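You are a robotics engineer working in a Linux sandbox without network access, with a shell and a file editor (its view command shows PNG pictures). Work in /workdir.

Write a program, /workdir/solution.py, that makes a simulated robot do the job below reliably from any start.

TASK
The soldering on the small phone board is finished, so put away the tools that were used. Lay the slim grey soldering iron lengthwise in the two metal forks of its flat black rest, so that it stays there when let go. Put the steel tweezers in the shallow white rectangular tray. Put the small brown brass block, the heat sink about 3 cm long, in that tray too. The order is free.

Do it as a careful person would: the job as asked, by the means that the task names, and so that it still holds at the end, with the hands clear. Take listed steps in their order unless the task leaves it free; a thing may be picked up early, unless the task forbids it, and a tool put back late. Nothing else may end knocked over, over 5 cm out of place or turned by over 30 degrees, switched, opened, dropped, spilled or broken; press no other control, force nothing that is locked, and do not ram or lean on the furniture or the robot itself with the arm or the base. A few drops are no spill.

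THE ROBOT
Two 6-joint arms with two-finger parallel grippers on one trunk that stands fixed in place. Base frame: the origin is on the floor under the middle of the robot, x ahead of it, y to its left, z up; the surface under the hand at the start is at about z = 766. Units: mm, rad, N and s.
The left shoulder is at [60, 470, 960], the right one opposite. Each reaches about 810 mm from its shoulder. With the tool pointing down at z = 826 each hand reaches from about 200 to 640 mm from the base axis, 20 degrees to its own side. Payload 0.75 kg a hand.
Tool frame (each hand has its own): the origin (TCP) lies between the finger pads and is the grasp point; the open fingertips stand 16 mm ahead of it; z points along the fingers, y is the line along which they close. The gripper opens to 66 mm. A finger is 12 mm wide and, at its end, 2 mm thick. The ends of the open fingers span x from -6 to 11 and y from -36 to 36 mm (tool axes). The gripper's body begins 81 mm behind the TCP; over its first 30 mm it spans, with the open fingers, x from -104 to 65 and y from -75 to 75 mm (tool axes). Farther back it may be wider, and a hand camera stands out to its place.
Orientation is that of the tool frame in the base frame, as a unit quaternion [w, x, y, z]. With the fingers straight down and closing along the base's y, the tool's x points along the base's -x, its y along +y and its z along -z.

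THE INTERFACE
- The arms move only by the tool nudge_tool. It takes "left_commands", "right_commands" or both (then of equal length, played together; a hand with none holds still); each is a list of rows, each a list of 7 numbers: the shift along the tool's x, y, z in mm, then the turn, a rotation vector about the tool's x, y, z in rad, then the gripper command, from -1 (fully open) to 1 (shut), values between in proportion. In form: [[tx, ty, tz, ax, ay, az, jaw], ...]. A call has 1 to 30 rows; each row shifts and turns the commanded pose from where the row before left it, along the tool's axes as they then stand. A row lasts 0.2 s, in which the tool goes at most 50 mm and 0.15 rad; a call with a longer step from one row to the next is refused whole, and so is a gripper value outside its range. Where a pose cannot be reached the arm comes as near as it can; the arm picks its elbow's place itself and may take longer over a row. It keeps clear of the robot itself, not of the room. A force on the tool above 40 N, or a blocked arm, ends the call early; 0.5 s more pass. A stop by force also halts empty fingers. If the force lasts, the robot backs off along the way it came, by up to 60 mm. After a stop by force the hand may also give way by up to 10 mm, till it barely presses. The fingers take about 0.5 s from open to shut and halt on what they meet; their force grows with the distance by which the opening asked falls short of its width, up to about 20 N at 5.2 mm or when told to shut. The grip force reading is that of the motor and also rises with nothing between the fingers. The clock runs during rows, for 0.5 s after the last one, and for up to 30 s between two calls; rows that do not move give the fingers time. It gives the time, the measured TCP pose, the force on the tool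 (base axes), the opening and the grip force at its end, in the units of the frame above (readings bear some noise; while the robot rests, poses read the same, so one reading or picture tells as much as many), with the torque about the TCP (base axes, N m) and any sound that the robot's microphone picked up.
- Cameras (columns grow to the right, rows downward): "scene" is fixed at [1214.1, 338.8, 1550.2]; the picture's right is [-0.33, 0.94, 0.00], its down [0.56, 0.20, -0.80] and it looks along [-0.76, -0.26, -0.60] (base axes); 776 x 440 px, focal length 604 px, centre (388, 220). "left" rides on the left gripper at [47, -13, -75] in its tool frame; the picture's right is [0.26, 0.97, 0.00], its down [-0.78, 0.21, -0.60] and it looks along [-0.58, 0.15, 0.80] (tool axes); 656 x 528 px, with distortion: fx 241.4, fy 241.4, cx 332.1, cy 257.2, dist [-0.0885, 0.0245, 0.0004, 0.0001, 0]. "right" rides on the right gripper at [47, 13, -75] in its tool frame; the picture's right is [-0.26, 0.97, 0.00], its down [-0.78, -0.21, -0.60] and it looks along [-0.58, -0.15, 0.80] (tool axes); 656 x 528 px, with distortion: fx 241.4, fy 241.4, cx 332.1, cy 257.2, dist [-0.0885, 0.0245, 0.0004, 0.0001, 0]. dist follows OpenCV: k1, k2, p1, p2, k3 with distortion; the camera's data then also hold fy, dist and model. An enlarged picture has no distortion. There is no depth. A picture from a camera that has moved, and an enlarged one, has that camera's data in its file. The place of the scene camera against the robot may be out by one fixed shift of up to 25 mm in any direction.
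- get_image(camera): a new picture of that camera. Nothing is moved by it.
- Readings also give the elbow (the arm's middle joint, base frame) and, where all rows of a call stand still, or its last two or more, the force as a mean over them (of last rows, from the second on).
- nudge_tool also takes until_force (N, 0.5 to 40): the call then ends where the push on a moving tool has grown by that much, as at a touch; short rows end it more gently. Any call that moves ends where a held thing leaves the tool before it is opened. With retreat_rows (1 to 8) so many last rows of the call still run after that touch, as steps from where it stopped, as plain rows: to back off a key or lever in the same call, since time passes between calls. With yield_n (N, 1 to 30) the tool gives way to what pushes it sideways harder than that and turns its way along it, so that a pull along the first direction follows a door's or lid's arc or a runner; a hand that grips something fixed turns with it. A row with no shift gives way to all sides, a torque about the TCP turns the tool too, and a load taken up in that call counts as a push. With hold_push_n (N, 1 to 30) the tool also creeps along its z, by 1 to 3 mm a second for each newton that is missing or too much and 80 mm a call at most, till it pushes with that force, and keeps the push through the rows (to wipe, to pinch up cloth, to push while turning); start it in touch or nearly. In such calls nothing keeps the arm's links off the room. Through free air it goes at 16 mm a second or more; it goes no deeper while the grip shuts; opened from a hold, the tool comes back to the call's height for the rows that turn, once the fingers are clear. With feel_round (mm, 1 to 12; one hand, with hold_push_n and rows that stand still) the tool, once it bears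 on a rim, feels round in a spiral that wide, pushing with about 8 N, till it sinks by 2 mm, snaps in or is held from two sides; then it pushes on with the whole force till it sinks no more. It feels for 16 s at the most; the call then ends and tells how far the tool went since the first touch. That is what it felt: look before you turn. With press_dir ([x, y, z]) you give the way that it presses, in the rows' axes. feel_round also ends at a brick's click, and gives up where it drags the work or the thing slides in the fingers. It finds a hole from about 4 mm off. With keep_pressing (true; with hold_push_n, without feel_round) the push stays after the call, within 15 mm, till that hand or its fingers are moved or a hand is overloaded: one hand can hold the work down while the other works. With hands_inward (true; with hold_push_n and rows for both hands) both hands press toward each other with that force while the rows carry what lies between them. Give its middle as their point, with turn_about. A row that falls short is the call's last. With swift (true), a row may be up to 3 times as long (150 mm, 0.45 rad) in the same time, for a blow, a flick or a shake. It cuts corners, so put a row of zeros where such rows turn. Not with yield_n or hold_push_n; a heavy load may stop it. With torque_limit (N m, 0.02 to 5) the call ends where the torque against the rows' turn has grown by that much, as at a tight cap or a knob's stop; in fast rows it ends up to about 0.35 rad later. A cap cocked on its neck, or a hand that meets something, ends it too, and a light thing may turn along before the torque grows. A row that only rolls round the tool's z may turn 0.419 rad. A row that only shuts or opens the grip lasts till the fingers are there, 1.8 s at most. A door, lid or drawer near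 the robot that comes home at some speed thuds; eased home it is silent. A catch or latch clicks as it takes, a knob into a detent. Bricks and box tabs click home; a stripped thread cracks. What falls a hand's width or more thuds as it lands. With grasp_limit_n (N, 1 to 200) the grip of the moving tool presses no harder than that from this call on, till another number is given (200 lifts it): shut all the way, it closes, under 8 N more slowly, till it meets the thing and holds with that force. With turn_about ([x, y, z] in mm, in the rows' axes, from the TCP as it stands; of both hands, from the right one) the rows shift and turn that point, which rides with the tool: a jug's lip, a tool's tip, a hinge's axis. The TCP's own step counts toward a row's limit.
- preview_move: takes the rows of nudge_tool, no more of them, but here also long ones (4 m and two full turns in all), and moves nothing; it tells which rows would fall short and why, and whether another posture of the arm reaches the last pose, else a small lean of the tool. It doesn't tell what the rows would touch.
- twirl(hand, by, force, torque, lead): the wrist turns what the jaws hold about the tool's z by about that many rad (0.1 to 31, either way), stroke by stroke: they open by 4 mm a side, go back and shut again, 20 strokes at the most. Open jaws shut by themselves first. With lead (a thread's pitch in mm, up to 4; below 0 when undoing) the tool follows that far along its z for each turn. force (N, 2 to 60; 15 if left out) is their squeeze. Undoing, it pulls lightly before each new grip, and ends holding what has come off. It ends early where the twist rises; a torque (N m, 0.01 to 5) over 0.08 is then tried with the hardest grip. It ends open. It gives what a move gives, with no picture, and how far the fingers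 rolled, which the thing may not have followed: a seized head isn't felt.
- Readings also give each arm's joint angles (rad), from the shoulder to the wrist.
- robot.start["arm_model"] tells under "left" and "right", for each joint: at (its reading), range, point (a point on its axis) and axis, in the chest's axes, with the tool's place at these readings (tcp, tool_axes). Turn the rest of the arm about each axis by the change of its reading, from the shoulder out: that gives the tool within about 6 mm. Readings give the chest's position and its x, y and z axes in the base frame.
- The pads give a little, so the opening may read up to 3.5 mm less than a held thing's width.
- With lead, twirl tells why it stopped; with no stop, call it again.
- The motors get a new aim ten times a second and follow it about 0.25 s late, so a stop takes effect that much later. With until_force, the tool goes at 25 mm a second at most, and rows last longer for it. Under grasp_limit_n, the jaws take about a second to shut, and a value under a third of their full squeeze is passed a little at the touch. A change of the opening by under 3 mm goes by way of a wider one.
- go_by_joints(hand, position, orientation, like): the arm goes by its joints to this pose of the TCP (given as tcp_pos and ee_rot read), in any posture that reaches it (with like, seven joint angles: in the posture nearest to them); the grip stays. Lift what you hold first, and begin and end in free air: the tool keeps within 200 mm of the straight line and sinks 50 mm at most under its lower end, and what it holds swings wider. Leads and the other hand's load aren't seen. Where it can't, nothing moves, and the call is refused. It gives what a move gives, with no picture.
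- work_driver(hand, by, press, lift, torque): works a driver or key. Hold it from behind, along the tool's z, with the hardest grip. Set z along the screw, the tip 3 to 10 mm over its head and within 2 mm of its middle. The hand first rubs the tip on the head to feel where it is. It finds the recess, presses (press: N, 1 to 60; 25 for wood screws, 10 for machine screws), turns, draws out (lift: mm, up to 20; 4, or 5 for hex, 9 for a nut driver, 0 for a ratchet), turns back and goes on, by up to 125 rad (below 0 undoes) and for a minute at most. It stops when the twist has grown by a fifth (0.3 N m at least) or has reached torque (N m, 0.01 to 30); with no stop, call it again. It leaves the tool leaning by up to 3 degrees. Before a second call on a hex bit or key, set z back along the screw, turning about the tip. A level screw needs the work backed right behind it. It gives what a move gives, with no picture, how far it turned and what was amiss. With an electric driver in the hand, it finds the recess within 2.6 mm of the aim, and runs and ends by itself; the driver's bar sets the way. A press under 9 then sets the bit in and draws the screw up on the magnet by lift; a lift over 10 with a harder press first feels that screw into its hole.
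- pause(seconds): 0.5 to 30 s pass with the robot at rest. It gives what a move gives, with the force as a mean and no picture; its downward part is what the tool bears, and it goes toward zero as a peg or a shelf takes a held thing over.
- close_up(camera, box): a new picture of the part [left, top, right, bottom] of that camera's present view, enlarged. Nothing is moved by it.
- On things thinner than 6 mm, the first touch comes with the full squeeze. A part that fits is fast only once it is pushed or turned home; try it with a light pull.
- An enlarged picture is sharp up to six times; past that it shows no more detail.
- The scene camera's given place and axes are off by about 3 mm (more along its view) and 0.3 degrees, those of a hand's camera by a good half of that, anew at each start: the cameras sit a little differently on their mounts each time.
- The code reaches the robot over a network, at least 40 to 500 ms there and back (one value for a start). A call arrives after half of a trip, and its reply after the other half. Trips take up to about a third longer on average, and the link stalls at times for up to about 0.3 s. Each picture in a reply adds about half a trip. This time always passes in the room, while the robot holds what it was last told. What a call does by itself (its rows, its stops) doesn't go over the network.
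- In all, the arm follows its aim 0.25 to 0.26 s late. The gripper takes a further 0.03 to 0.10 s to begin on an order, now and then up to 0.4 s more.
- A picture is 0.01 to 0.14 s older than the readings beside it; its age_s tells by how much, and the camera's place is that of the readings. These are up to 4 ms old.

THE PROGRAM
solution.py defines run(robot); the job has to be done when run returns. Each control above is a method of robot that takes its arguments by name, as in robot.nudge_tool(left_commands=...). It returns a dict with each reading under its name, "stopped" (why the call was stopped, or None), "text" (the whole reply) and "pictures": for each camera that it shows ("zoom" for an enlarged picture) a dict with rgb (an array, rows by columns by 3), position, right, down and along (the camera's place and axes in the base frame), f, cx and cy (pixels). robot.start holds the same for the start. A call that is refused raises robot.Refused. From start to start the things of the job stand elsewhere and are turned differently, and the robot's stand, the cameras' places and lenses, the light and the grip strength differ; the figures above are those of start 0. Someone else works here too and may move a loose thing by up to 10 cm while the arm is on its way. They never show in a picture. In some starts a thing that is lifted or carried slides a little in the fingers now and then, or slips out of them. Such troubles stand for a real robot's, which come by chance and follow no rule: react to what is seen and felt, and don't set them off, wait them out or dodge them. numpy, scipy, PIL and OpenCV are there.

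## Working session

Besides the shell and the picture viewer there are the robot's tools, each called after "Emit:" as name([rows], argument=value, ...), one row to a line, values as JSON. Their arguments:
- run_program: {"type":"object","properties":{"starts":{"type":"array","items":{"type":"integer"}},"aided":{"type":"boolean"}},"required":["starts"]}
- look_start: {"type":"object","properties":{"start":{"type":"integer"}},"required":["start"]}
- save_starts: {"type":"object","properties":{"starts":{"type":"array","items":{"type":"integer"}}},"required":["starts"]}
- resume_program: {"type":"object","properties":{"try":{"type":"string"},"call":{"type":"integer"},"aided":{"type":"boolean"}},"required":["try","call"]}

Start 0 reads:
clock: 0.0
left_tcp_pos: [322.0, 148.5, 1052.2]
left_ee_rot: [-0.003, 0.001, 1.0, 0.004]
left_ft_force: [-0.5, 0.9, -0.5]
left_ft_torque: [-0.03, 0.06, 0.0]
left_opening: 65.9
left_grasp_force: 0.2
left_joint angles: [0.888, 0.197, 0.0, 1.344, 0.0, 1.613, 0.885]
left_elbow: [134.1, 378.9, 1243.1]
right_tcp_pos: [343.7, -83.1, 972.3]
right_ee_rot: [-0.004, 0.0, 1.0, -0.004]
right_ft_force: [0.3, -0.7, -0.4]
right_ft_torque: [0.05, -0.02, -0.03]
right_opening: 65.9
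right_grasp_force: 0.0
right_joint angles: [0.939, 0.449, 0.0, 1.23, 0.0, 1.475, 0.937]
right_elbow: [169.0, -322.1, 1204.9]
chest position: [-0.1, -0.0, 960.2]
chest axes: [[1.0, 0.0, 0.0], [0.0, 1.0, 0.0], [0.0, 0.0, 1.0]]
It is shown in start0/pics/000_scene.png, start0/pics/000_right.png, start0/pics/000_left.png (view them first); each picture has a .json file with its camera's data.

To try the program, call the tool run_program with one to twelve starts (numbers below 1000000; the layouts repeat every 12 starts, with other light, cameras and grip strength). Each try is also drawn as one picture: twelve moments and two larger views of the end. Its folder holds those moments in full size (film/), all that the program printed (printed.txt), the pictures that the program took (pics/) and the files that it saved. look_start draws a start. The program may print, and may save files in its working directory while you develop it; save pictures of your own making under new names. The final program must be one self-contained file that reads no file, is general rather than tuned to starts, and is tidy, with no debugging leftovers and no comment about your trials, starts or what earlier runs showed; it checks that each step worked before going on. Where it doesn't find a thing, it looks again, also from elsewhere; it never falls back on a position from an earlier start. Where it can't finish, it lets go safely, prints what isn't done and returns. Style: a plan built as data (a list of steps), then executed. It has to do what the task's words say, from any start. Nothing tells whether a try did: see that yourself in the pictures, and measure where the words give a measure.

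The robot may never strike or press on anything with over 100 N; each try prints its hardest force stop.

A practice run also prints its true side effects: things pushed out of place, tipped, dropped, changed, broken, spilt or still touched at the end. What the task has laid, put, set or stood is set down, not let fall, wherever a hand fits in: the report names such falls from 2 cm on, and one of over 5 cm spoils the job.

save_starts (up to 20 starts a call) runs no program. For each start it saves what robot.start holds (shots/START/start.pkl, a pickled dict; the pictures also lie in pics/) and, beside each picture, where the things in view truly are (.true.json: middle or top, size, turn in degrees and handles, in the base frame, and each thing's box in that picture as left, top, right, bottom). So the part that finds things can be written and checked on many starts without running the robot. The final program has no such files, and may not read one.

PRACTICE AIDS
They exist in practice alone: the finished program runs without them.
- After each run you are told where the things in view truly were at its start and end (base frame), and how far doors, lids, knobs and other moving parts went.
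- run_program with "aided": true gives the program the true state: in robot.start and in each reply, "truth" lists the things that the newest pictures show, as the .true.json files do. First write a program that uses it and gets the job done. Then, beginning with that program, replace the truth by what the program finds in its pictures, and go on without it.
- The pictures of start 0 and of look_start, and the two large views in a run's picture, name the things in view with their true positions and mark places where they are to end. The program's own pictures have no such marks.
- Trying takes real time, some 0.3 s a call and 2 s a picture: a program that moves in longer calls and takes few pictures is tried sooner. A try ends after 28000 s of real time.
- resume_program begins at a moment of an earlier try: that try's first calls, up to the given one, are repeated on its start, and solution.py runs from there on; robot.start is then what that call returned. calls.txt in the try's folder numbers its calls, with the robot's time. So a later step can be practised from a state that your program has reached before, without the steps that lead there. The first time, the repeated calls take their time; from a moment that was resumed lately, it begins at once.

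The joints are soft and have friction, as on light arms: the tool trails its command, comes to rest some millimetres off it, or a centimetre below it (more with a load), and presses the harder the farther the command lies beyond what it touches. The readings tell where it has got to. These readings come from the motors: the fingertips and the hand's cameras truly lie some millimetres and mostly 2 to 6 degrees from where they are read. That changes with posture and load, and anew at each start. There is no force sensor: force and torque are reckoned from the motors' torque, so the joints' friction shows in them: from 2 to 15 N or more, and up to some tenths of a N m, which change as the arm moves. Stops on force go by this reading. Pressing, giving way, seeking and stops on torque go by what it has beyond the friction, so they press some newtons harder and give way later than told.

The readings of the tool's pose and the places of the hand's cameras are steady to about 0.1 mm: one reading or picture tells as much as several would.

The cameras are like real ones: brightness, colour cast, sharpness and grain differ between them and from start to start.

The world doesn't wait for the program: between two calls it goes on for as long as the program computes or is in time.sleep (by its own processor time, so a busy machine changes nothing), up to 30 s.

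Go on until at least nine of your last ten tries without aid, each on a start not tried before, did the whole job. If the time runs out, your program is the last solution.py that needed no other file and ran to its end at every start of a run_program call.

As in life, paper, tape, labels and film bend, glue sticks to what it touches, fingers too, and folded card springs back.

```bash
cd /workdir; ls -laR . | head -50; cat start0/pics/*.json; nproc; free -g; python3 -c "import cv2, numpy, scipy; print(cv2.__version__, numpy.__version__, scipy.__version__)"; pip list 2>/dev/null
```

```text
.:
total 16
drwxr-xr-x  4 agent agent 4096 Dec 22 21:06 .
drwxr-xr-x 22 root  root  4096 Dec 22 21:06 ..
drwxr-xr-x  2 agent agent 4096 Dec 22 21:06 pics
drwxr-xr-x  3 agent agent 4096 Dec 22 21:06 start0

./pics:
total 8
drwxr-xr-x 2 agent agent 4096 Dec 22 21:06 .
drwxr-xr-x 4 agent agent 4096 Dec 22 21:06 ..

./start0:
total 12
drwxr-xr-x 3 agent agent 4096 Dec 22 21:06 .
drwxr-xr-x 4 agent agent 4096 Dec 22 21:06 ..
drwxr-xr-x 2 agent agent 4096 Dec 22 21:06 pics

./start0/pics:
total 1428
drwxr-xr-x 2 agent agent   4096 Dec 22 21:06 .
drwxr-xr-x 3 agent agent   4096 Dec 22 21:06 ..
-rw-r--r-- 1 agent agent    274 Jan  1  1970 000_left.json
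-rw-r--r-- 1 agent agent 511959 Jan  1  1970 000_left.png
-rw-r--r-- 1 agent agent    271 Jan  1  1970 000_right.json
-rw-r--r-- 1 agent agent 448524 Jan  1  1970 000_right.png
-rw-r--r-- 1 agent agent    196 Jan  1  1970 000_scene.json
-rw-r--r-- 1 agent agent 479225 Jan  1  1970 000_scene.png
{"position": [275.4, 135.8, 1127.6], "right": [-0.2555, 0.9668, 0.0096], "down": [0.7796, 0.2001, 0.5934], "along": [0.5718, 0.1591, -0.8049], "f": 241.4, "cx": 332.1, "cy": 257.2, "fy": 241.4, "dist": [-0.0885, 0.0245, 0.0004, 0.0001, 0], "model": "radial", "age_s": 0.121}{"position": [297.9, -70.7, 1048.3], "right": [0.256, 0.9666, -0.0119], "down": [0.78, -0.1992, 0.5932], "along": [0.571, -0.1611, -0.8049], "f": 241.4, "cx": 332.1, "cy": 257.2, "fy": 241.4, "dist": [-0.0885, 0.0245, 0.0004, 0.0001, 0], "model": "radial", "age_s": 0.13}{"position": [1214.1, 338.8, 1550.2], "right": [-0.3299, 0.944, 0.0], "down": [0.5634, 0.1969, -0.8024], "along": [-0.7575, -0.2647, -0.5968], "f": 604.4, "cx": 388.0, "cy": 220.0, "age_s": 0.104}2
               total        used        free      shared  buff/cache   available
Mem:               3           0           3           0           0           3
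Swap:              0           0           0
4.12.0 2.3.5 1.16.1
```

View /workdir/start0/pics/000_scene.png

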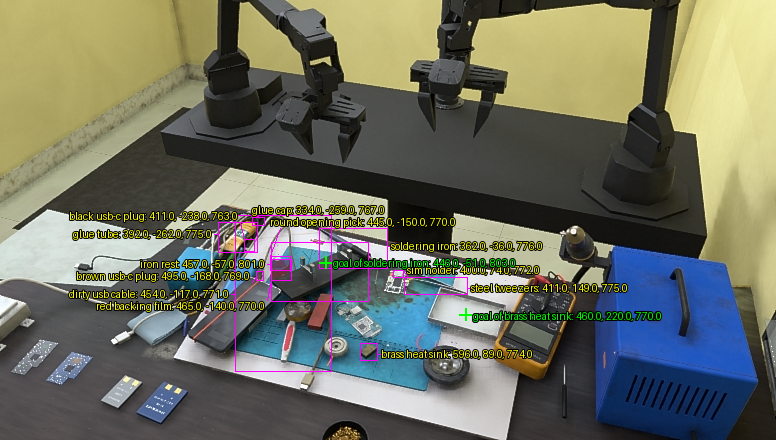

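View /workdir/start0/pics/000_right.png

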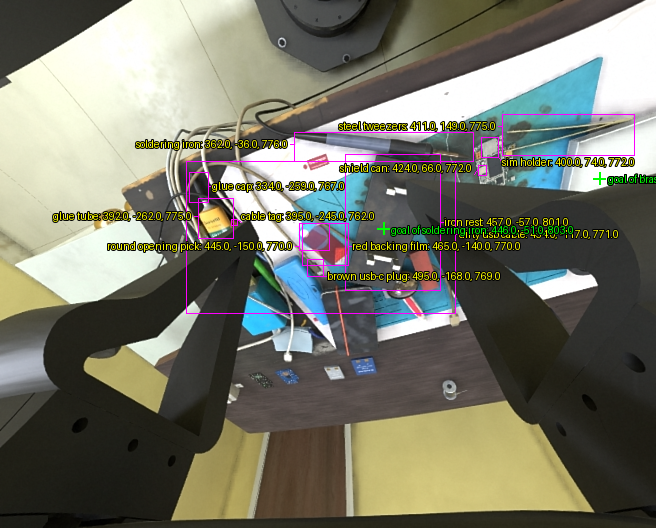

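View /workdir/start0/pics/000_left.png

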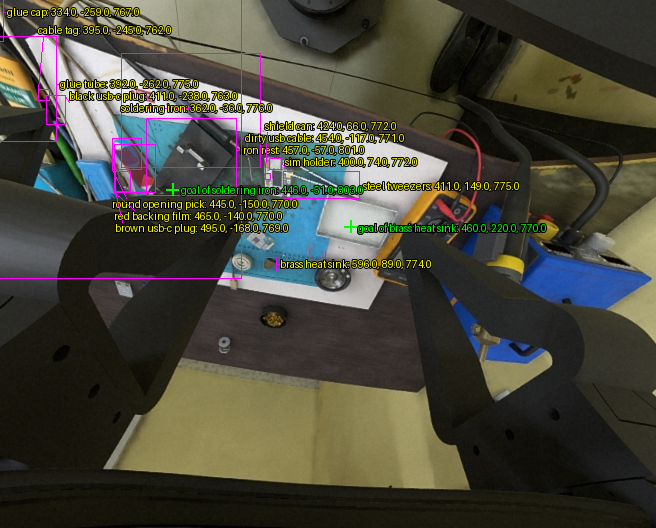

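Emit:
save_starts(starts=[0,1,2,3,4,5,6,7,8,9,10,11,12,13,14,15,16,17,18,19])

```text
shots/0: start.pkl, pics/000_scene.true.json, pics/000_right.true.json, pics/000_left.true.json
shots/1: start.pkl, pics/000_scene.true.json, pics/000_right.true.json, pics/000_left.true.json
shots/2: start.pkl, pics/000_scene.true.json, pics/000_right.true.json, pics/000_left.true.json
shots/3: start.pkl, pics/000_scene.true.json, pics/000_right.true.json, pics/000_left.true.json
shots/4: start.pkl, pics/000_scene.true.json, pics/000_right.true.json, pics/000_left.true.json
shots/5: start.pkl, pics/000_scene.true.json, pics/000_right.true.json, pics/000_left.true.json
shots/6: start.pkl, pics/000_scene.true.json, pics/000_right.true.json, pics/000_left.true.json
shots/7: start.pkl, pics/000_scene.true.json, pics/000_right.true.json, pics/000_left.true.json
shots/8: start.pkl, pics/000_scene.true.json, pics/000_right.true.json, pics/000_left.true.json
shots/9: start.pkl, pics/000_scene.true.json, pics/000_right.true.json, pics/000_left.true.json
shots/10: start.pkl, pics/000_scene.true.json, pics/000_right.true.json, pics/000_left.true.json
shots/11: start.pkl, pics/000_scene.true.json, pics/000_right.true.json, pics/000_left.true.json
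shots/12: start.pkl, pics/000_scene.true.json, pics/000_right.true.json, pics/000_left.true.json
shots/13: start.pkl, pics/000_scene.true.json, pics/000_right.true.json, pics/000_left.true.json
shots/14: start.pkl, pics/000_scene.true.json, pics/000_right.true.json, pics/000_left.true.json
shots/15: start.pkl, pics/000_scene.true.json, pics/000_right.true.json, pics/000_left.true.json
shots/16: start.pkl, pics/000_scene.true.json, pics/000_right.true.json, pics/000_left.true.json
shots/17: start.pkl, pics/000_scene.true.json, pics/000_right.true.json, pics/000_left.true.json
shots/18: start.pkl, pics/000_scene.true.json, pics/000_right.true.json, pics/000_left.true.json
shots/19: start.pkl, pics/000_scene.true.json, pics/000_right.true.json, pics/000_left.true.json
```

```bash
cd /workdir; ls -la shots/0 shots/0/pics; python3 -c "
import json,pickle
d=json.load(open('shots/0/pics/000_scene.true.json'))
print(type(d))
for t in (d if isinstance(d,list) else d.items()): print(t)
s=pickle.load(open('shots/0/start.pkl','rb'))
for k,v in s.items():
    if k=='pictures':
        for c,p in v.items():
            print(c,{a:(b if a!='rgb' else b.shape) for a,b in p.items()})
    else: print(k,':',v)
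"
```

```text
shots/0:
total 3048
drwxr-xr-x  3 agent agent    4096 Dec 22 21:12 .
drwxr-xr-x 22 agent agent    4096 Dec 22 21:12 ..
drwxr-xr-x  2 agent agent    4096 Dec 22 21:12 pics
-rw-r--r--  1 agent agent 3107390 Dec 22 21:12 start.pkl

shots/0/pics:
total 1456
drwxr-xr-x 2 agent agent   4096 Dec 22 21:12 .
drwxr-xr-x 3 agent agent   4096 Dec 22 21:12 ..
-rw-r--r-- 1 agent agent    274 Jan  1  1970 000_left.json
-rw-r--r-- 1 agent agent 517901 Jan  1  1970 000_left.png
-rw-r--r-- 1 agent agent   2642 Jan  1  1970 000_left.true.json
-rw-r--r-- 1 agent agent    271 Jan  1  1970 000_right.json
-rw-r--r-- 1 agent agent 454454 Jan  1  1970 000_right.png
-rw-r--r-- 1 agent agent   2597 Jan  1  1970 000_right.true.json
-rw-r--r-- 1 agent agent    196 Jan  1  1970 000_scene.json
-rw-r--r-- 1 agent agent 482526 Jan  1  1970 000_scene.png
-rw-r--r-- 1 agent agent   2597 Jan  1  1970 000_scene.true.json
<class 'dict'>
('time_s', 0.0)
('things', [{'name': 'soldering iron', 'centre': [362.0, -36.0, 776.0], 'size': [18.0, 191.0, 17.0], 'yaw': -27.0, 'tilt': 27, 'foot_top_z': [759.0, 793.0], 'box': [319, 228, 387, 268]}, {'name': 'iron rest', 'top': [446.0, -51.0, 803.0], 'size': [200.0, 22.0], 'yaw': 150.0}, {'name': 'steel tweezers', 'centre': [411.0, 149.0, 775.0], 'size': [12.0, 120.0, 10.0], 'yaw': 173.0, 'tilt': 0, 'foot_top_z': [769.0, 780.0], 'box': [404, 277, 467, 294]}, {'name': 'parts tray', 'top': [460.0, 220.0, 770.0], 'size': [110.0, 70.0], 'yaw': -92.0}, {'name': 'brass heat sink', 'centre': [596.0, 89.0, 774.0], 'size': [27.0, 21.0, 9.0], 'yaw': -32.0, 'tilt': 0, 'foot_top_z': [770.0, 779.0], 'box': [360, 343, 377, 360]}, {'name': 'iron rest', 'centre': [457.0, -57.0, 801.0], 'size': [70.0, 170.0, 43.0], 'yaw': -119.0, 'tilt': 7, 'foot_top_z': [769.0, 833.0], 'box':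 [271, 242, 368, 301]}, {'name': 'dirty usb cable', 'centre': [454.0, -117.0, 771.0], 'corners': [[662.0, 20.0, 770.0], [662.0, 20.0, 770.0], [316.0, -227.0, 769.0], [371.0, -295.0, 763.0]], 'top_z': 774.0, 'box': [235, 215, 331, 371]}, {'name': 'round opening pick', 'centre': [445.0, -150.0, 770.0], 'size': [38.0, 43.0, 1.0], 'yaw': -90.0, 'tilt': 0, 'foot_top_z': [770.0, 770.0], 'box': [270, 256, 290, 270]}, {'name': 'red backing film', 'centre': [465.0, -140.0, 770.0], 'size': [57.0, 76.0, 0.0], 'yaw': -90.0, 'tilt': 1, 'foot_top_z': [770.0, 771.0], 'box': [270, 259, 290, 280]}, {'name': 'sim holder', 'centre': [400.0, 74.0, 772.0], 'size': [16.0, 14.0, 2.0], 'yaw': -83.0, 'tilt': 0, 'foot_top_z': [771.0, 773.0], 'box': [393, 270, 403, 277]}, {'name': 'shield can', 'centre': [424.0, 66.0, 772.0], 'size': [8.0, 8.0, 2.0], 'yaw': -83.0, 'tilt': 0, 'foot_top_z': [771.0, 773.0]}, {'name': 'brown usb-c plug', 'centre': [495.0, -168.0, 769.0], 'size': [10.0, 6.0, 17.0], 'yaw': -76.0, 'tilt': 90, 'foot_top_z': [766.0, 772.0], 'box': [256, 271, 263, 280]}, {'name': 'black usb-c plug', 'centre': [411.0, -238.0, 763.0], 'size': [10.0, 6.0, 17.0], 'yaw': -86.0, 'tilt': 90, 'foot_top_z': [760.0, 766.0], 'box': [244, 239, 254, 251]}, {'name': 'cable tag', 'centre': [395.0, -245.0, 762.0], 'size': [7.0, 13.0, 5.0], 'yaw': -90.0, 'tilt': 0, 'foot_top_z': [760.0, 765.0]}, {'name': 'glue cap', 'centre': [334.0, -259.0, 767.0], 'size': [10.0, 10.0, 34.0], 'yaw': -93.0, 'tilt': 98, 'foot_top_z': [759.0, 774.0], 'box': [252, 217, 264, 225]}, {'name': 'glue tube', 'centre': [392.0, -262.0, 775.0], 'size': [38.0, 23.0, 112.0], 'yaw': -93.0, 'tilt': 98, 'foot_top_z': [756.0, 794.0], 'box': [218, 222, 257, 252]}])
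stopped : None
text : clock: 0.0
left_tcp_pos: [322.0, 148.5, 1052.2]
left_ee_rot: [-0.003, 0.001, 1.0, 0.004]
left_ft_force: [-0.5, 0.9, -0.5]
left_ft_torque: [-0.03, 0.06, 0.0]
left_opening: 65.9
left_grasp_force: 0.2
left_joint angles: [0.888, 0.197, 0.0, 1.344, 0.0, 1.613, 0.885]
left_elbow: [134.1, 378.9, 1243.1]
right_tcp_pos: [343.7, -83.1, 972.3]
right_ee_rot: [-0.004, 0.0, 1.0, -0.004]
right_ft_force: [0.3, -0.7, -0.4]
right_ft_torque: [0.05, -0.02, -0.03]
right_opening: 65.9
right_grasp_force: 0.0
right_joint angles: [0.939, 0.449, 0.0, 1.23, 0.0, 1.475, 0.937]
right_elbow: [169.0, -322.1, 1204.9]
chest position: [-0.1, -0.0, 960.2]
chest axes: [[1.0, 0.0, 0.0], [0.0, 1.0, 0.0], [0.0, 0.0, 1.0]]
clock : 0.0
left_tcp_pos : [322.0, 148.5, 1052.2]
left_ee_rot : [-0.003, 0.001, 1.0, 0.004]
left_ft_force : [-0.5, 0.9, -0.5]
left_ft_torque : [-0.03, 0.06, 0.0]
left_opening : 65.9
left_grasp_force : 0.2
left_joint angles : [0.888, 0.197, 0.0, 1.344, 0.0, 1.613, 0.885]
left_elbow : [134.1, 378.9, 1243.1]
right_tcp_pos : [343.7, -83.1, 972.3]
right_ee_rot : [-0.004, 0.0, 1.0, -0.004]
right_ft_force : [0.3, -0.7, -0.4]
right_ft_torque : [0.05, -0.02, -0.03]
right_opening : 65.9
right_grasp_force : 0.0
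right_joint angles : [0.939, 0.449, 0.0, 1.23, 0.0, 1.475, 0.937]
right_elbow : [169.0, -322.1, 1204.9]
chest position : [-0.1, -0.0, 960.2]
chest axes : [[1.0, 0.0, 0.0], [0.0, 1.0, 0.0], [0.0, 0.0, 1.0]]
scene {'position': array([1214.1,  338.8, 1550.2]), 'right': array([-0.3299,  0.944 ,  0.    ]), 'down': array([ 0.5634,  0.1969, -0.8024]), 'along': array([-0.7575, -0.2647, -0.5968]), 'f': 604.4, 'cx': 388.0, 'cy': 220.0, 'age_s': 0.104, 'rgb': (440, 776, 3)}
right {'position': array([ 297.9,  -70.7, 1048.3]), 'right': array([ 0.256 ,  0.9666, -0.0119]), 'down': array([ 0.78  , -0.1992,  0.5932]), 'along': array([ 0.571 , -0.1611, -0.8049]), 'f': 241.4, 'cx': 332.1, 'cy': 257.2, 'fy': 241.4, 'dist': array([-0.0885,  0.0245,  0.0004,  0.0001,  0.    ]), 'model': 'radial', 'age_s': 0.13, 'rgb': (528, 656, 3)}
left {'position': array([ 275.4,  135.8, 1127.6]), 'right': array([-0.2555,  0.9668,  0.0096]), 'down': array([0.7796, 0.2001, 0.5934]), 'along': array([ 0.5718,  0.1591, -0.8049]), 'f': 241.4, 'cx': 332.1, 'cy': 257.2, 'fy': 241.4, 'dist': array([-0.0885,  0.0245,  0.0004,  0.0001,  0.    ]), 'model': 'radial', 'age_s': 0.121, 'rgb': (528, 656, 3)}
arm_model : {'left': {'at': [0.88767, 0.19652, 0.0, 1.34321, -0.0007, 1.61338, 0.88558], 'range': [[-3.05433, 3.05433], [-1.81514, 1.22173], [0.0, 0.0], [0.03491, 3.10669], [-3.05433, 3.05433], [-1.8326, 2.19911], [-3.05433, 3.05433]], 'point': [[60.0, 470.0, -48.0], [60.0, 470.0, 0.0], [60.0, 470.0, 0.0], [133.8, 379.3, 282.6], [260.0, 224.2, 288.8], [323.1, 146.7, 291.9], [322.4, 147.7, 187.2]], 'axis': [[0.0, 0.0, -1.0], [0.7756, 0.6312, 0.0], [0.0, 0.0, 0.0], [0.7756, 0.6312, 0.0], [-0.6309, 0.7752, -0.0311], [0.7756, 0.6312, 0.0007], [0.0067, -0.0094, 0.9999]], 'slides': [False, False, False, False, False, False,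 False], 'tcp': [321.9, 148.6, 92.2], 'tool_axes': [[-1.0, 0.0013, 0.0059], [0.0014, 1.0, 0.0094], [-0.0059, 0.0094, -0.9999]]}, 'right': {'at': [0.93811, 0.44855, 0.0, 1.23081, 0.00035, 1.47445, 0.93811], 'range': [[-3.05433, 3.05433], [-1.81514, 1.22173], [0.0, 0.0], [0.03491, 3.10669], [-3.05433, 3.05433], [-1.8326, 2.19911], [-3.05433, 3.05433]], 'point': [[60.0, -470.0, -48.1], [60.0, -470.0, 0.0], [60.0, -470.0, 0.0], [168.6, -321.8, 244.5], [286.2, -161.5, 222.8], [345.0, -81.3, 212.0], [344.2, -82.3, 107.3]], 'axis': [[0.0, 0.0, 1.0], [-0.8065, 0.5913, 0.0], [0.0, 0.0, 0.0], [-0.8065, 0.5913, 0.0], [0.5878, 0.8017, -0.1083], [-0.8065, 0.5913, 0.0003], [-0.0074, -0.0095, -0.9999]], 'slides': [False, False, False, False, False, False, False], 'tcp': [343.6, -83.2, 12.3], 'tool_axes': [[-1.0, 0.0008, 0.0066], [0.0007, 1.0, -0.0096], [-0.0066, -0.0095, -0.9999]]}}
```

View /workdir/shots/0/pics/000_scene.png

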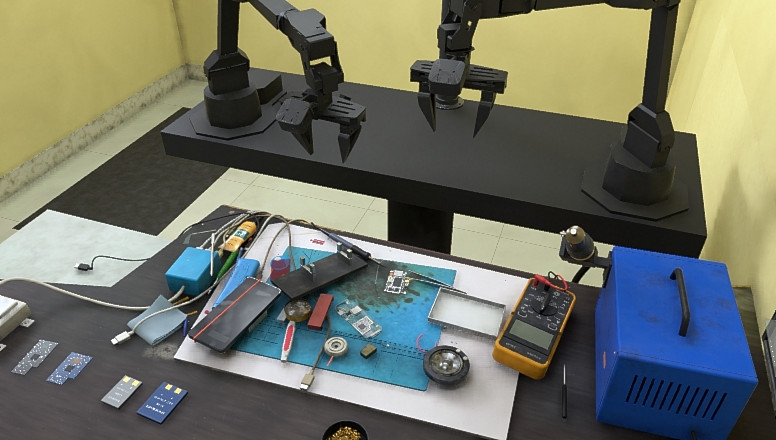

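```bash
cd /workdir; mkdir -p dev view; cat > dev/lay.py <<'E'
import json,pickle,cv2,numpy as np
for s in range(20):
    print('--',s)
    seen={}
    for c in ['scene','left','right']:
        for t in json.load(open(f'shots/{s}/pics/000_{c}.true.json'))['things']:
            k=(t['name'],'top' in t)
            if k not in seen: seen[k]=t
    for k,t in seen.items():
        if k[0] in('soldering iron','iron rest','steel tweezers','parts tray','brass heat sink'):
            print({a:b for a,b in t.items() if a!='box'})
    st=pickle.load(open(f'shots/{s}/start.pkl','rb'))
    p=st['pictures']['scene']
    print(st['left_tcp_pos'],st['right_tcp_pos'],p['position'],p['along'],p['f'],st['pictures']['left']['f'],st['chest position'])
E
python3 dev/lay.py | sed "s/'//g; s/\.0//g" | head -120
```

```text
-- 0
{name: soldering iron, centre: [362, -36, 776], size: [18, 191, 17], yaw: -27, tilt: 27, foot_top_z: [759, 793]}
{name: iron rest, top: [446, -51, 803], size: [200, 22], yaw: 150}
{name: steel tweezers, centre: [411, 149, 775], size: [12, 120, 10], yaw: 173, tilt: 0, foot_top_z: [769, 780]}
{name: parts tray, top: [460, 220, 770], size: [110, 70], yaw: -92}
{name: brass heat sink, centre: [596, 89, 774], size: [27, 21, 9], yaw: -32, tilt: 0, foot_top_z: [770, 779]}
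{name: iron rest, centre: [457, -57, 801], size: [70, 170, 43], yaw: -119, tilt: 7, foot_top_z: [769, 833]}
[322, 148.5, 1052.2] [343.7, -83.1, 972.3] [1214.1  338.8 1550.2] [-0.7575 -0.2647 -0.5968] 604.4 241.4 [-0.1, -0, 960.2]
-- 1
{name: soldering iron, centre: [363, -36, 776], size: [18, 191, 17], yaw: -26, tilt: 24, foot_top_z: [759, 793]}
{name: iron rest, top: [446, -53, 803], size: [200, 22], yaw: 150}
{name: steel tweezers, centre: [411, 148, 775], size: [12, 120, 10], yaw: 173, tilt: 0, foot_top_z: [769, 780]}
{name: parts tray, top: [460, 220, 770], size: [110, 70], yaw: -92}
{name: brass heat sink, centre: [597, 118, 774], size: [27, 21, 9], yaw: -76, tilt: 0, foot_top_z: [770, 779]}
{name: parts tray, centre: [460, 220, 774], size: [120, 80, 12], yaw: -90, tilt: 2, foot_top_z: [766, 783]}
[367.3, 200.6, 1007.8] [271.7, -101.6, 1065.3] [ 927.9   27.6 1397.7] [-0.7243  0618 -0.6867] 527.4 241.4 [0, 0.1, 960.2]
-- 2
{name: soldering iron, centre: [362, -36, 776], size: [18, 191, 17], yaw: -27, tilt: 27, foot_top_z: [759, 793]}
{name: iron rest, top: [446, -51, 803], size: [200, 22], yaw: 151}
{name: steel tweezers, centre: [411, 148, 775], size: [12, 120, 10], yaw: 172, tilt: 0, foot_top_z: [769, 780]}
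{name: parts tray, top: [460, 220, 770], size: [110, 70], yaw: -92}
{name: brass heat sink, centre: [607, 94, 774], size: [27, 21, 9], yaw: 35, tilt: 0, foot_top_z: [770, 779]}
{name: iron rest, centre: [458, -57, 801], size: [70, 170, 43], yaw: -119, tilt: 7, foot_top_z: [769, 833]}
{name: parts tray, centre: [460, 220, 774], size: [120, 80, 12], yaw: -90, tilt: 2, foot_top_z: [766, 783]}
[396.5, 248.8, 1028.5] [335.6, -112.3, 1006.1] [1041.6 -399.7 1644.1] [-0.6117  0.3958 -0.6849] 604.4 241.4 [-0, -0.1, 960.1]
-- 3
{name: soldering iron, centre: [366, -87, 776], size: [18, 191, 17], yaw: -23, tilt: 6, foot_top_z: [761, 791]}
{name: iron rest, top: [447, -102, 804], size: [200, 22], yaw: 153}
{name: steel tweezers, centre: [411, 99, 775], size: [12, 120, 10], yaw: 173, tilt: 0, foot_top_z: [769, 780]}
{name: parts tray, top: [460, 170, 770], size: [110, 70], yaw: -92}
{name: brass heat sink, centre: [610, 57, 774], size: [27, 21, 9], yaw: 83, tilt: 0, foot_top_z: [770, 779]}
{name: parts tray, centre: [460, 170, 774], size: [120, 80, 12], yaw: -90, tilt: 2, foot_top_z: [766, 783]}
[393.8, 139.8, 968.4] [335.4, -113.3, 1025.1] [ 947.5  303.5 1269.6] [-0.7484 -0.3978 -0.5308] 560.3 241.4 [-0.1, 0, 960]
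-- 4
{name: soldering iron, centre: [362, -36, 776], size: [18, 191, 17], yaw: -27, tilt: 28, foot_top_z: [759, 793]}
{name: iron rest, top: [446, -51, 803], size: [200, 22], yaw: 150}
{name: steel tweezers, centre: [411, 148, 775], size: [12, 120, 10], yaw: 173, tilt: 0, foot_top_z: [769, 780]}
{name: parts tray, top: [460, 220, 770], size: [110, 70], yaw: -92}
{name: brass heat sink, centre: [592, 126, 774], size: [27, 21, 9], yaw: 161, tilt: 0, foot_top_z: [770, 779]}
{name: iron rest, centre: [458, -58, 800], size: [70, 170, 43], yaw: -119, tilt: 7, foot_top_z: [769, 832]}
{name: parts tray, centre: [460, 220, 774], size: [120, 80, 12], yaw: -90, tilt: 2, foot_top_z: [766, 783]}
[312.7, 166.2, 1061.7] [278.6, -79.1, 1051.9] [ 903.   -99.3 1395.2] [-0.6838  0.2241 -0.6944] 604.4 241.4 [0.3, -0.1, 960.2]
-- 5
{name: soldering iron, centre: [364, -36, 776], size: [18, 191, 17], yaw: -25, tilt: 15, foot_top_z: [760, 792]}
{name: iron rest, top: [445, -53, 803], size: [200, 22], yaw: 148}
{name: steel tweezers, centre: [411, 149, 775], size: [12, 120, 10], yaw: 172, tilt: 0, foot_top_z: [769, 780]}
{name: parts tray, top: [460, 220, 770], size: [110, 70], yaw: -92}
{name: brass heat sink, centre: [519, 127, 774], size: [27, 21, 9], yaw: -51, tilt: 0, foot_top_z: [770, 779]}
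{name: parts tray, centre: [460, 220, 774], size: [120, 80, 12], yaw: -90, tilt: 2, foot_top_z: [766, 783]}
[477, 339.2, 977.8] [281, -70.3, 1037.6] [ 838.4  111.8 1478.1] [-0.6301  0271 -0.776 ] 604.4 241.4 [0.1, 0.1, 960.1]
-- 6
{name: soldering iron, centre: [416, -37, 776], size: [18, 191, 17], yaw: -23, tilt: 6, foot_top_z: [761, 791]}
{name: iron rest, top: [497, -49, 804], size: [200, 22], yaw: 153}
{name: steel tweezers, centre: [461, 148, 775], size: [12, 120, 10], yaw: 173, tilt: 0, foot_top_z: [769, 780]}
{name: parts tray, top: [510, 220, 770], size: [110, 70], yaw: -92}
{name: brass heat sink, centre: [674, 128, 774], size: [27, 21, 9], yaw: -158, tilt: 0, foot_top_z: [770, 779]}
{name: iron rest, centre: [509, -55, 801], size: [70, 170, 43], yaw: -117, tilt: 7, foot_top_z: [769, 833]}
{name: parts tray, centre: [510, 220, 774], size: [120, 80, 12], yaw: -90, tilt: 2, foot_top_z: [766, 783]}
[359.4, 214.7, 1011.9] [344.4, -81.9, 1005.3] [ 663.2  457.5 1522.6] [-0.2975 -0.5245 -0.7978] 542.3 241.4 [-0, 0.1, 960.2]
-- 7
{name: soldering iron, centre: [363, -36, 776], size: [18, 191, 17], yaw: -26, tilt: 23, foot_top_z: [759, 793]}
{name: iron rest, top: [446, -51, 803], size: [200, 22], yaw: 150}
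{name: steel tweezers, centre: [411, 148, 775], size: [12, 120, 10], yaw: 173, tilt: 0, foot_top_z: [769, 780]}
{name: parts tray, top: [460, 220, 770], size: [110, 70], yaw: -92}
{name: brass heat sink, centre: [539, 139, 774], size: [27, 21, 9], yaw: -108, tilt: 0, foot_top_z: [770, 779]}
{name: iron rest, centre: [458, -57, 800], size: [70, 170, 43], yaw: -119, tilt: 6, foot_top_z: [769, 831]}
[350.2, 229.2, 1046.4] [285.7, -47.7, 939.6] [ 9.5730e+02 -1000e+00  1.2885e+03] [-0.8233  0.1085 -0.5572] 602.4 241.4 [-0.1, -0.1, 960]
-- 8
{name: soldering iron, centre: [416, -37, 776], size: [18, 191, 17], yaw: -23, tilt: 6, foot_top_z: [761, 791]}
{name: iron rest, top: [497, -52, 804], size: [200, 22], yaw: 153}
{name: steel tweezers, centre: [461, 148, 775], size: [12, 120, 10], yaw: 172, tilt: 0, foot_top_z: [769, 780]}
{name: parts tray, top: [510, 220, 770], size: [110, 70], yaw: -92}
{name: brass heat sink, centre: [568, 121, 774], size: [27, 21, 9], yaw: -51, tilt: 0, foot_top_z: [770, 779]}
{name: iron rest, centre: [509, -57, 801], size: [70, 170, 43], yaw: -116, tilt: 9, foot_top_z: [769, 833]}
[319.9, 152.5, 1015.1] [332.8, -121.2, 995.7] [ 721.8  432.2 1458. ] [-0.3847 -0.5318 -0.7545] 518.8 241.4 [-0.2, -0, 959.9]
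-- 9
{name: soldering iron, centre: [362, -36, 776], size: [18, 191, 17], yaw: -27, tilt: 26, foot_top_z: [759, 793]}
{name: iron rest, top: [446, -51, 803], size: [200, 22], yaw: 150}
{name: steel tweezers, centre: [411, 148, 775], size: [12, 120, 10], yaw: 173, tilt: 0, foot_top_z: [769, 780]}
{name: parts tray, top: [460, 220, 770], size: [110, 70], yaw: -92}
{name: brass heat sink, centre: [600, 111, 774], size: [27, 21, 9], yaw: -103, tilt: 0, foot_top_z: [770, 779]}
{name: iron rest, centre: [457, -57, 801], size: [70, 170, 43], yaw: -119, tilt: 7, foot_top_z: [769, 833]}
[317.9, 156.7, 1048.6] [332.8, -121.4, 1040.2] [ 783.2 -422.2 1275.8] [-0.5537  0.6337 -0.5401] 604.4 241.4 [-0.1, -0.1, 960.1]
-- 10
{name: soldering iron, centre: [366, -87, 776], size: [18, 191, 17], yaw: -23, tilt: 6, foot_top_z: [761, 791]}
{name: iron rest, top: [447, -102, 804], size: [200, 22], yaw: 153}
{name: steel tweezers, centre: [411, 98, 775], size: [12, 120, 10], yaw: 173, tilt: 0, foot_top_z: [769, 780]}
{name: parts tray, top: [460, 170, 770], size: [110, 70], yaw: -92}
{name: brass heat sink, centre: [538, 67, 774], size: [27, 21, 9], yaw: -105, tilt: 0, foot_top_z: [770, 779]}
{name: parts tray, centre: [460, 170, 774], size: [120, 80, 12], yaw: -90, tilt: 2, foot_top_z: [766, 783]}
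[364.7, 204.7, 1008.7] [277.8, -81.7, 1048.3] [ 705.8  410.5 1412.3] [-0.4736 -0.5351 -0.6995] 540.4 241.4 [0, -0.1, 960]
-- 11
{name: soldering iron, centre: [412, 15, 776], size: [18, 191, 17], yaw: -27, tilt: 31, foot_top_z: [758, 793]}
{name: iron rest, top: [496, -4, 803], size: [200, 22], yaw: 150}
{name: steel tweezers, centre: [461, 198, 775], size: [12, 120, 10], yaw: 173, tilt: 0, foot_top_z: [769, 780]}
{name: parts tray, top: [510, 270, 770], size: [110, 70], yaw: -92}
{name: brass heat sink, centre: [600, 178, 774], size: [27, 21, 9], yaw: 147, tilt: 0, foot_top_z: [770, 779]}
{name: parts tray, centre: [510, 270, 774], size: [120, 80, 12], yaw: -90, tilt: 2, foot_top_z: [766, 783]}
[423.4, 345.4, 964.3] [351, -47.3, 1004.2] [ 948.2   55.3 1403.7] [-0.7006  0.1056 -0.7057] 604.4 241.4 [-0, -0.1, 959.9]
-- 12
{name: soldering iron, centre: [362, -36, 776], size: [18, 191, 17], yaw: -27, tilt: 27, foot_top_z: [759, 793]}
{name: iron rest, top: [446, -51, 803], size: [200, 22], yaw: 150}
{name: steel tweezers, centre: [411, 148, 775], size: [12, 120, 10], yaw: 172, tilt: 0, foot_top_z: [769, 780]}
{name: parts tray, top: [460, 220, 770], size: [110, 70], yaw: -92}
{name: brass heat sink, centre: [596, 88, 774], size: [27, 21, 9], yaw: -32, tilt: 0, foot_top_z: [770, 779]}
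{name: parts tray, centre: [460, 220, 774], size: [120, 80, 12], yaw: -90, tilt: 2, foot_top_z: [766, 783]}
{name: iron rest, centre: [457, -57, 801], size: [70, 170, 43], yaw: -119, tilt: 7, foot_top_z: [769, 833]}
[316.2, 160.8, 1045.6] [274.6, -92.8, 1065.8] [ 823.2  402.7 1400.3] [-0.5926 -0.464  -0.6584] 556.6 241.4 [-0.1, 0.1, 960]
-- 13
{name: soldering iron, centre: [363, -36, 776], size: [18, 191, 17], yaw: -26, tilt: 24, foot_top_z: [759, 793]}
{name: iron rest, top: [446, -53, 803], size: [200, 22], yaw: 150}
{name: steel tweezers, centre: [411, 149, 775], size: [12, 120, 10], yaw: 173, tilt: 0, foot_top_z: [769, 780]}
{name: parts tray, top: [460, 220, 770], size: [110, 70], yaw: -92}
{name: brass heat sink, centre: [597, 118, 774], size: [27, 21, 9], yaw: -75, tilt: 0, foot_top_z: [770, 779]}
{name: iron rest, centre: [458, -59, 800], size: [70, 170, 43], yaw: -119, tilt: 8, foot_top_z: [769, 832]}
[307.5, 177.3, 1070.6] [394.6, -137.2, 964.5] [1002.6  -37.4 1271.2] [-0.8324  0.1278 -0.5393] 575.6 241.4 [0.1, 0.2, 959.9]
-- 14
{name: soldering iron, centre: [362, -36, 776], size: [18, 191, 17], yaw: -27, tilt: 27, foot_top_z: [759, 793]}
{name: iron rest, top: [446, -50, 803], size: [200, 22], yaw: 151}
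{name: steel tweezers, centre: [411, 149, 775], size: [12, 120, 10], yaw: 173, tilt: 0, foot_top_z: [769, 780]}
```

```bash
cd /workdir; cat > dev/mont.py <<'E'
import cv2,numpy as np
for k in range(2):
    ims=[]
    for s in range(6*k,6*k+6):
        im=cv2.imread(f'shots/{s}/pics/000_scene.png')[190:440,170:570]
        im=cv2.resize(im,None,fx=2,fy=2,interpolation=cv2.INTER_CUBIC)
        cv2.putText(im,str(s),(10,30),0,1,(0,0,255),2)
        ims.append(im)
    cv2.imwrite(f'view/lay{k}.png',np.vstack([np.hstack(ims[i:i+2]) for i in (0,2,4)]))
E
python3 dev/mont.py
```

```text
(no output)
```

View /workdir/view/lay0.png

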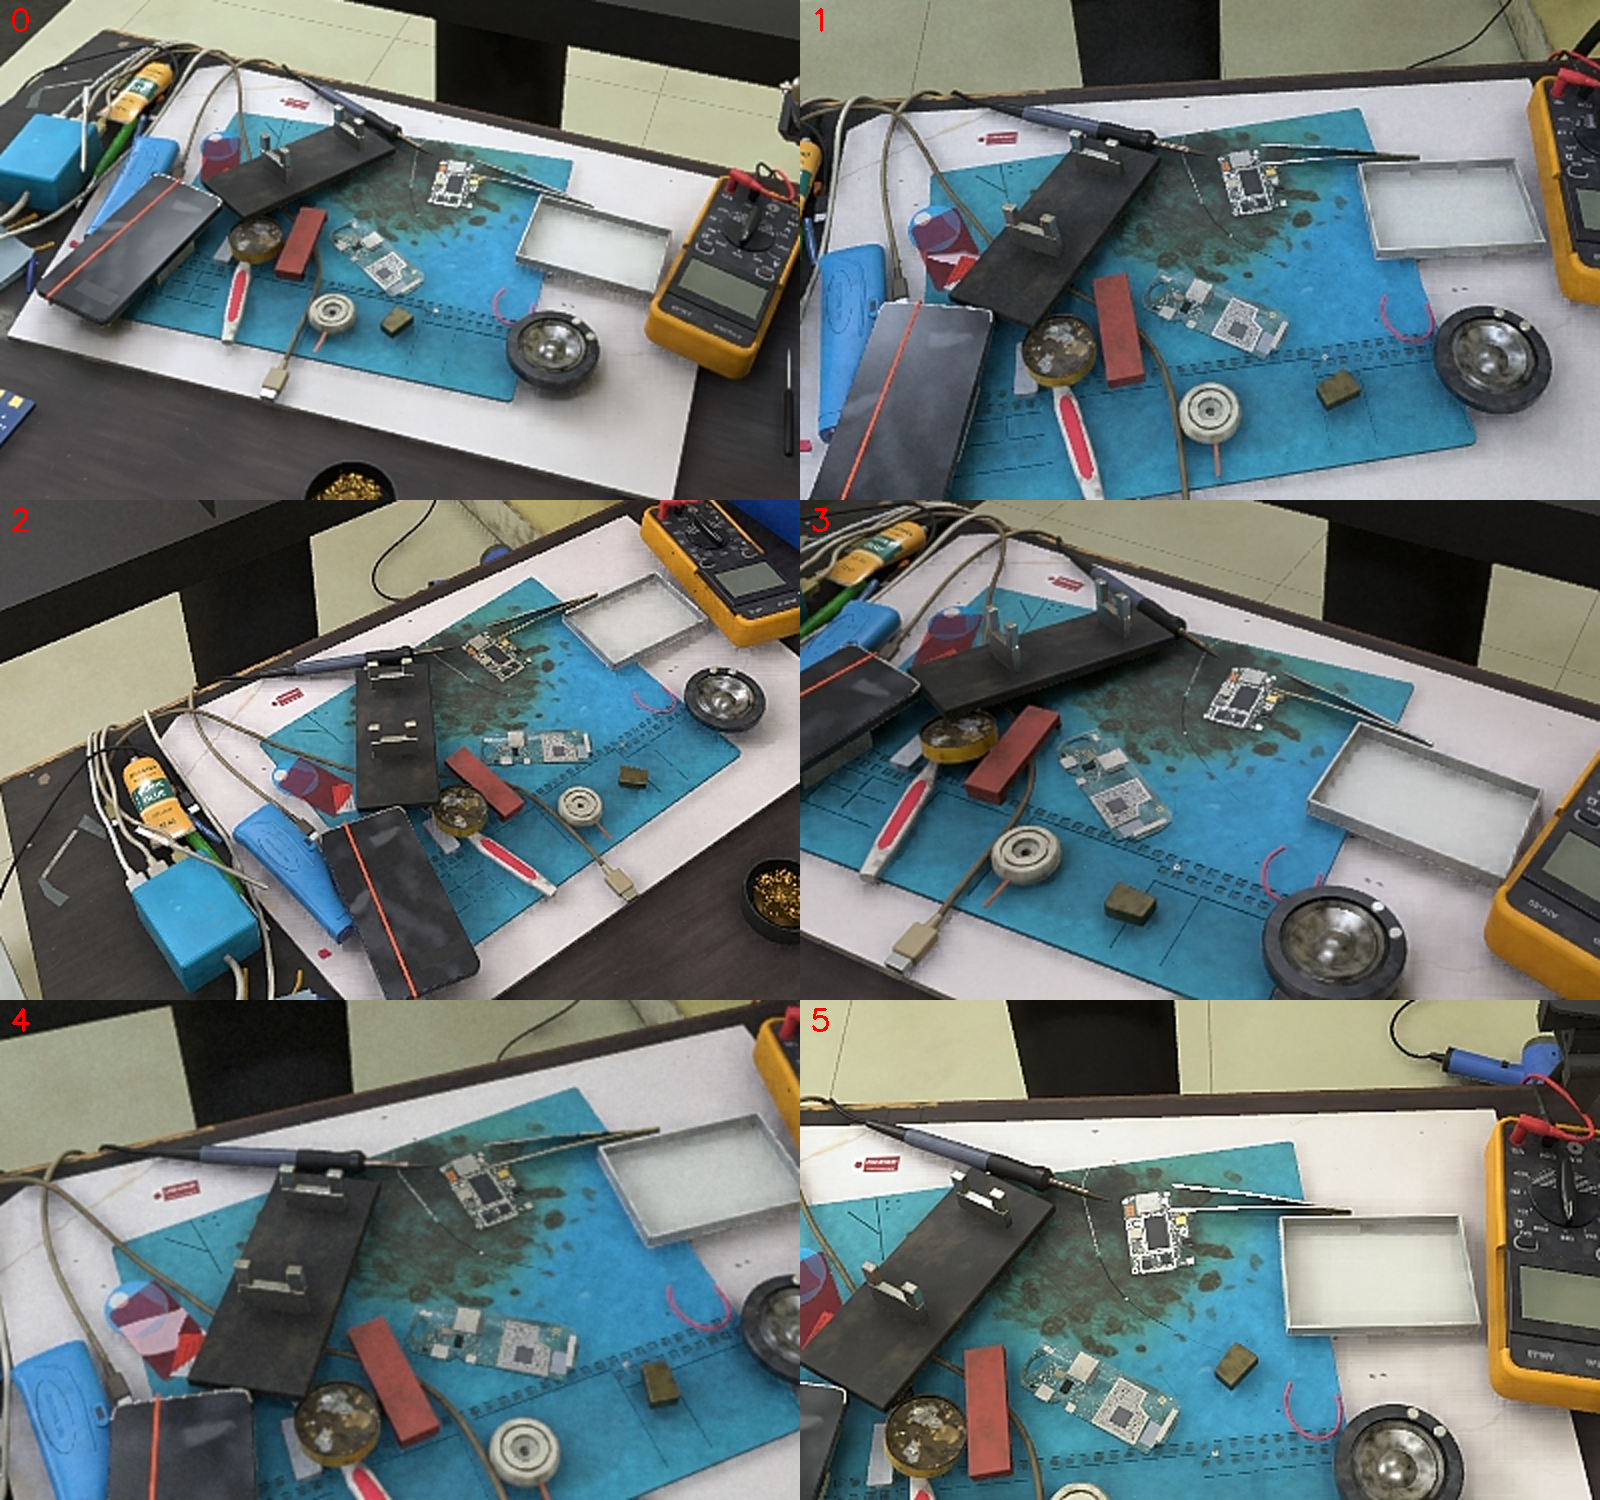

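View /workdir/view/lay1.png

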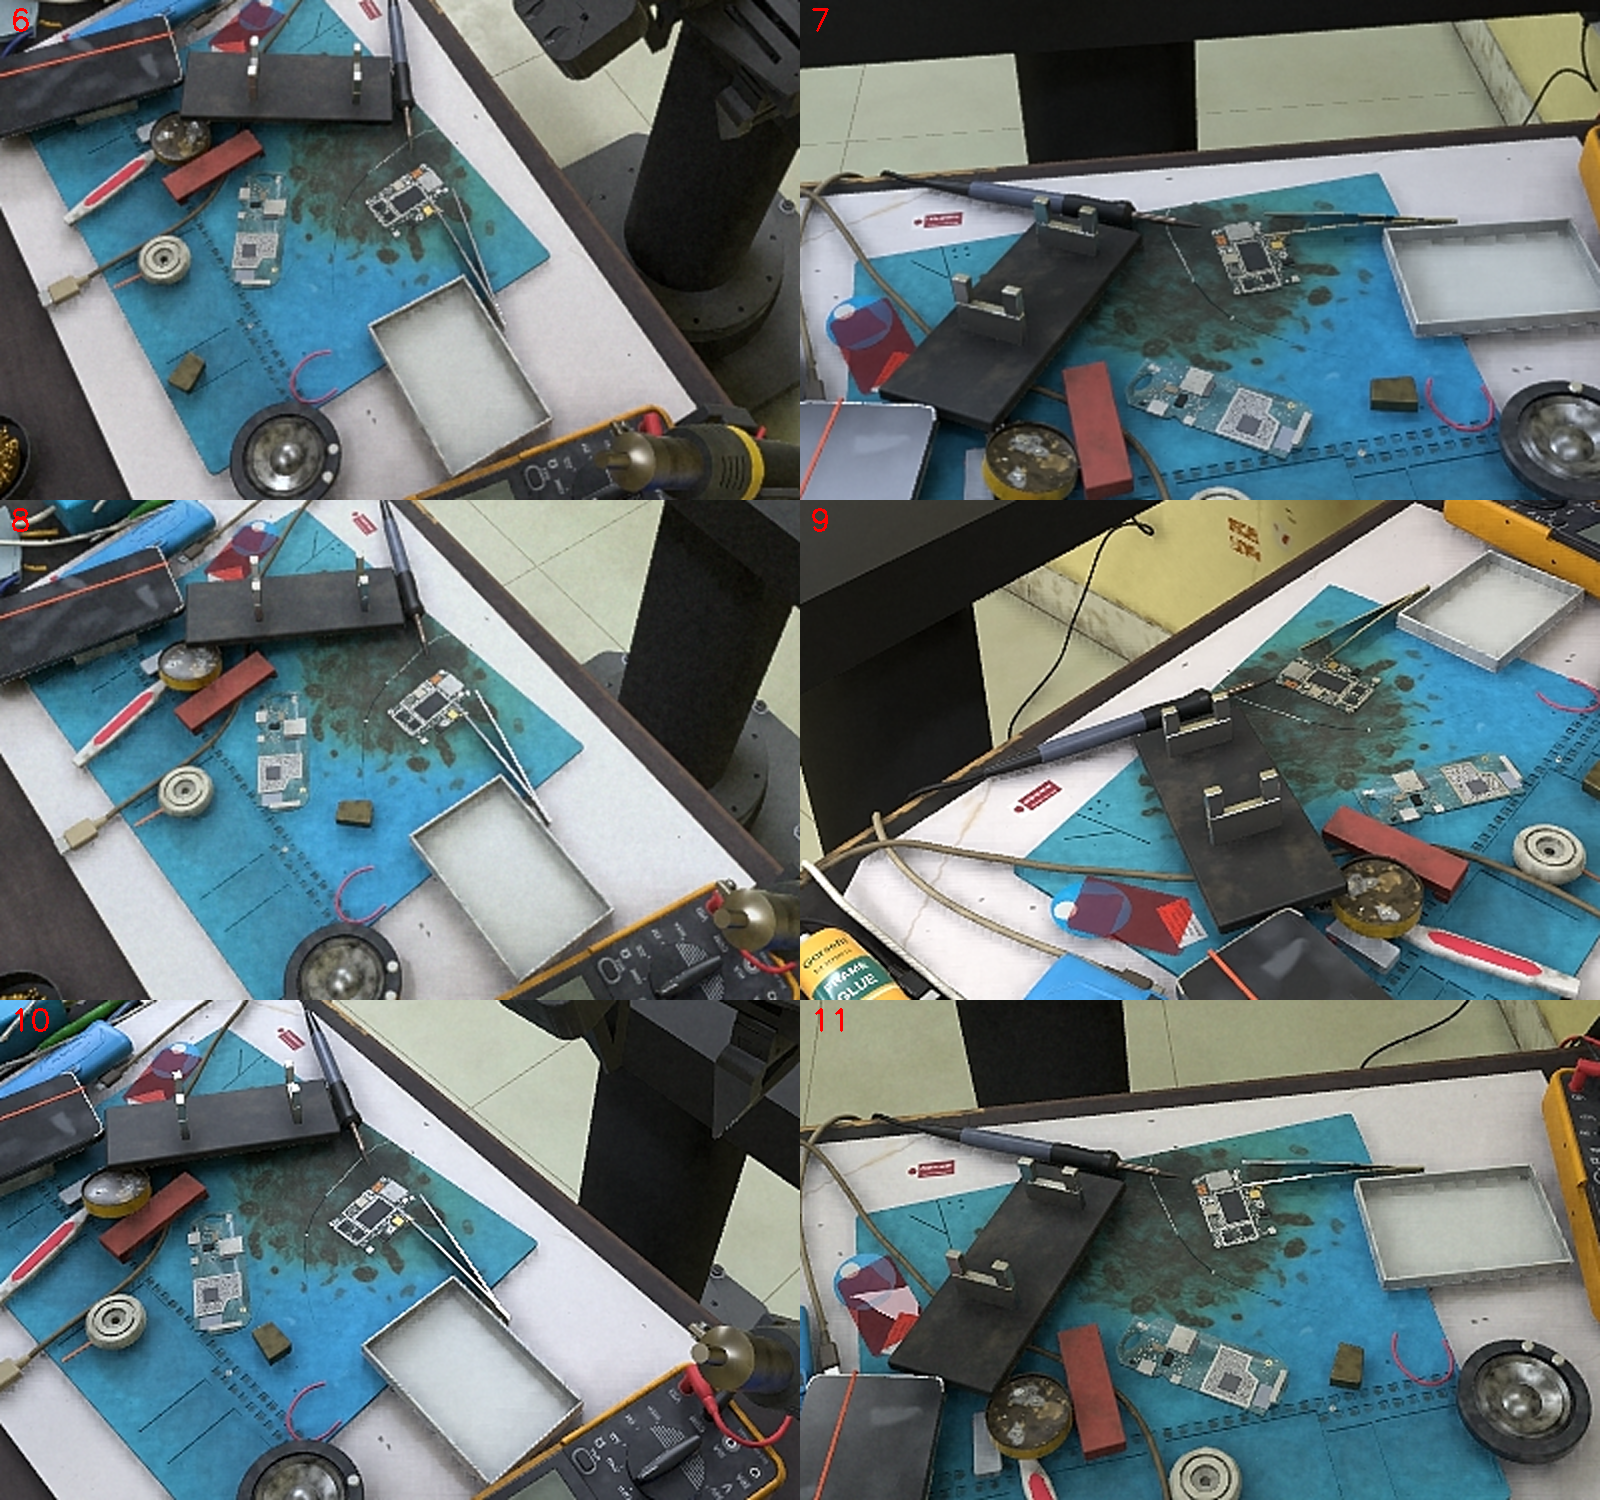

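```bash
cd /workdir; cat > solution.py <<'E'
import numpy as np, pickle
def proj(p,X):
    d=np.array(X,float)-p['position']
    return np.array([p['cx']+p['f']*d@p['right']/(d@p['along']),p['cy']+p['f']*d@p['down']/(d@p['along'])])
def run(robot):
    s=robot.start
    print([m for m in dir(robot) if not m.startswith('_')])
    print(s.get('truth'))
    p=s['pictures']['scene']
    out={}
    for t in s['truth']:
        if t['name'] in('soldering iron','iron rest','steel tweezers','parts tray','brass heat sink') and t['name'] not in out:
            c=t.get('centre',t.get('top'))
            u=proj(p,c)
            w=90 if t['name'] in('soldering iron','iron rest') else 65
            h=w*440/776
            r=robot.close_up(camera='scene',box=[int(u[0]-w),int(u[1]-h),int(u[0]+w),int(u[1]+h)])
            print(t['name'],r['text'],{k:(v if k!='rgb' else v.shape) for k,v in r['pictures']['zoom'].items()},r.keys())
            out[t['name']]=r
    r=robot.close_up(camera='scene',box=[300,200,400,300])
    print({k:(v if k!='rgb' else v.shape) for k,v in r['pictures']['zoom'].items()})
    r=robot.close_up(camera='right',box=[200,100,500,350])
    print({k:(v if k!='rgb' else v.shape) for k,v in r['pictures']['zoom'].items()})
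    r=robot.nudge_tool(right_commands=[[0,0,0,0,0,0,-1]])
    print(r['text'],r.keys(),r['pictures'].keys())
    r=robot.preview_move(right_commands=[[0,0,0,0,0,0,-1],[-500,0,0,0,0,0,-1]])
    print(r)
    r=robot.get_image(camera='left')
    print(r['text'],r.keys(),r['pictures'].keys())
    pickle.dump(out,open('zooms.pkl','wb'))
E
```

```text
(no output)
```

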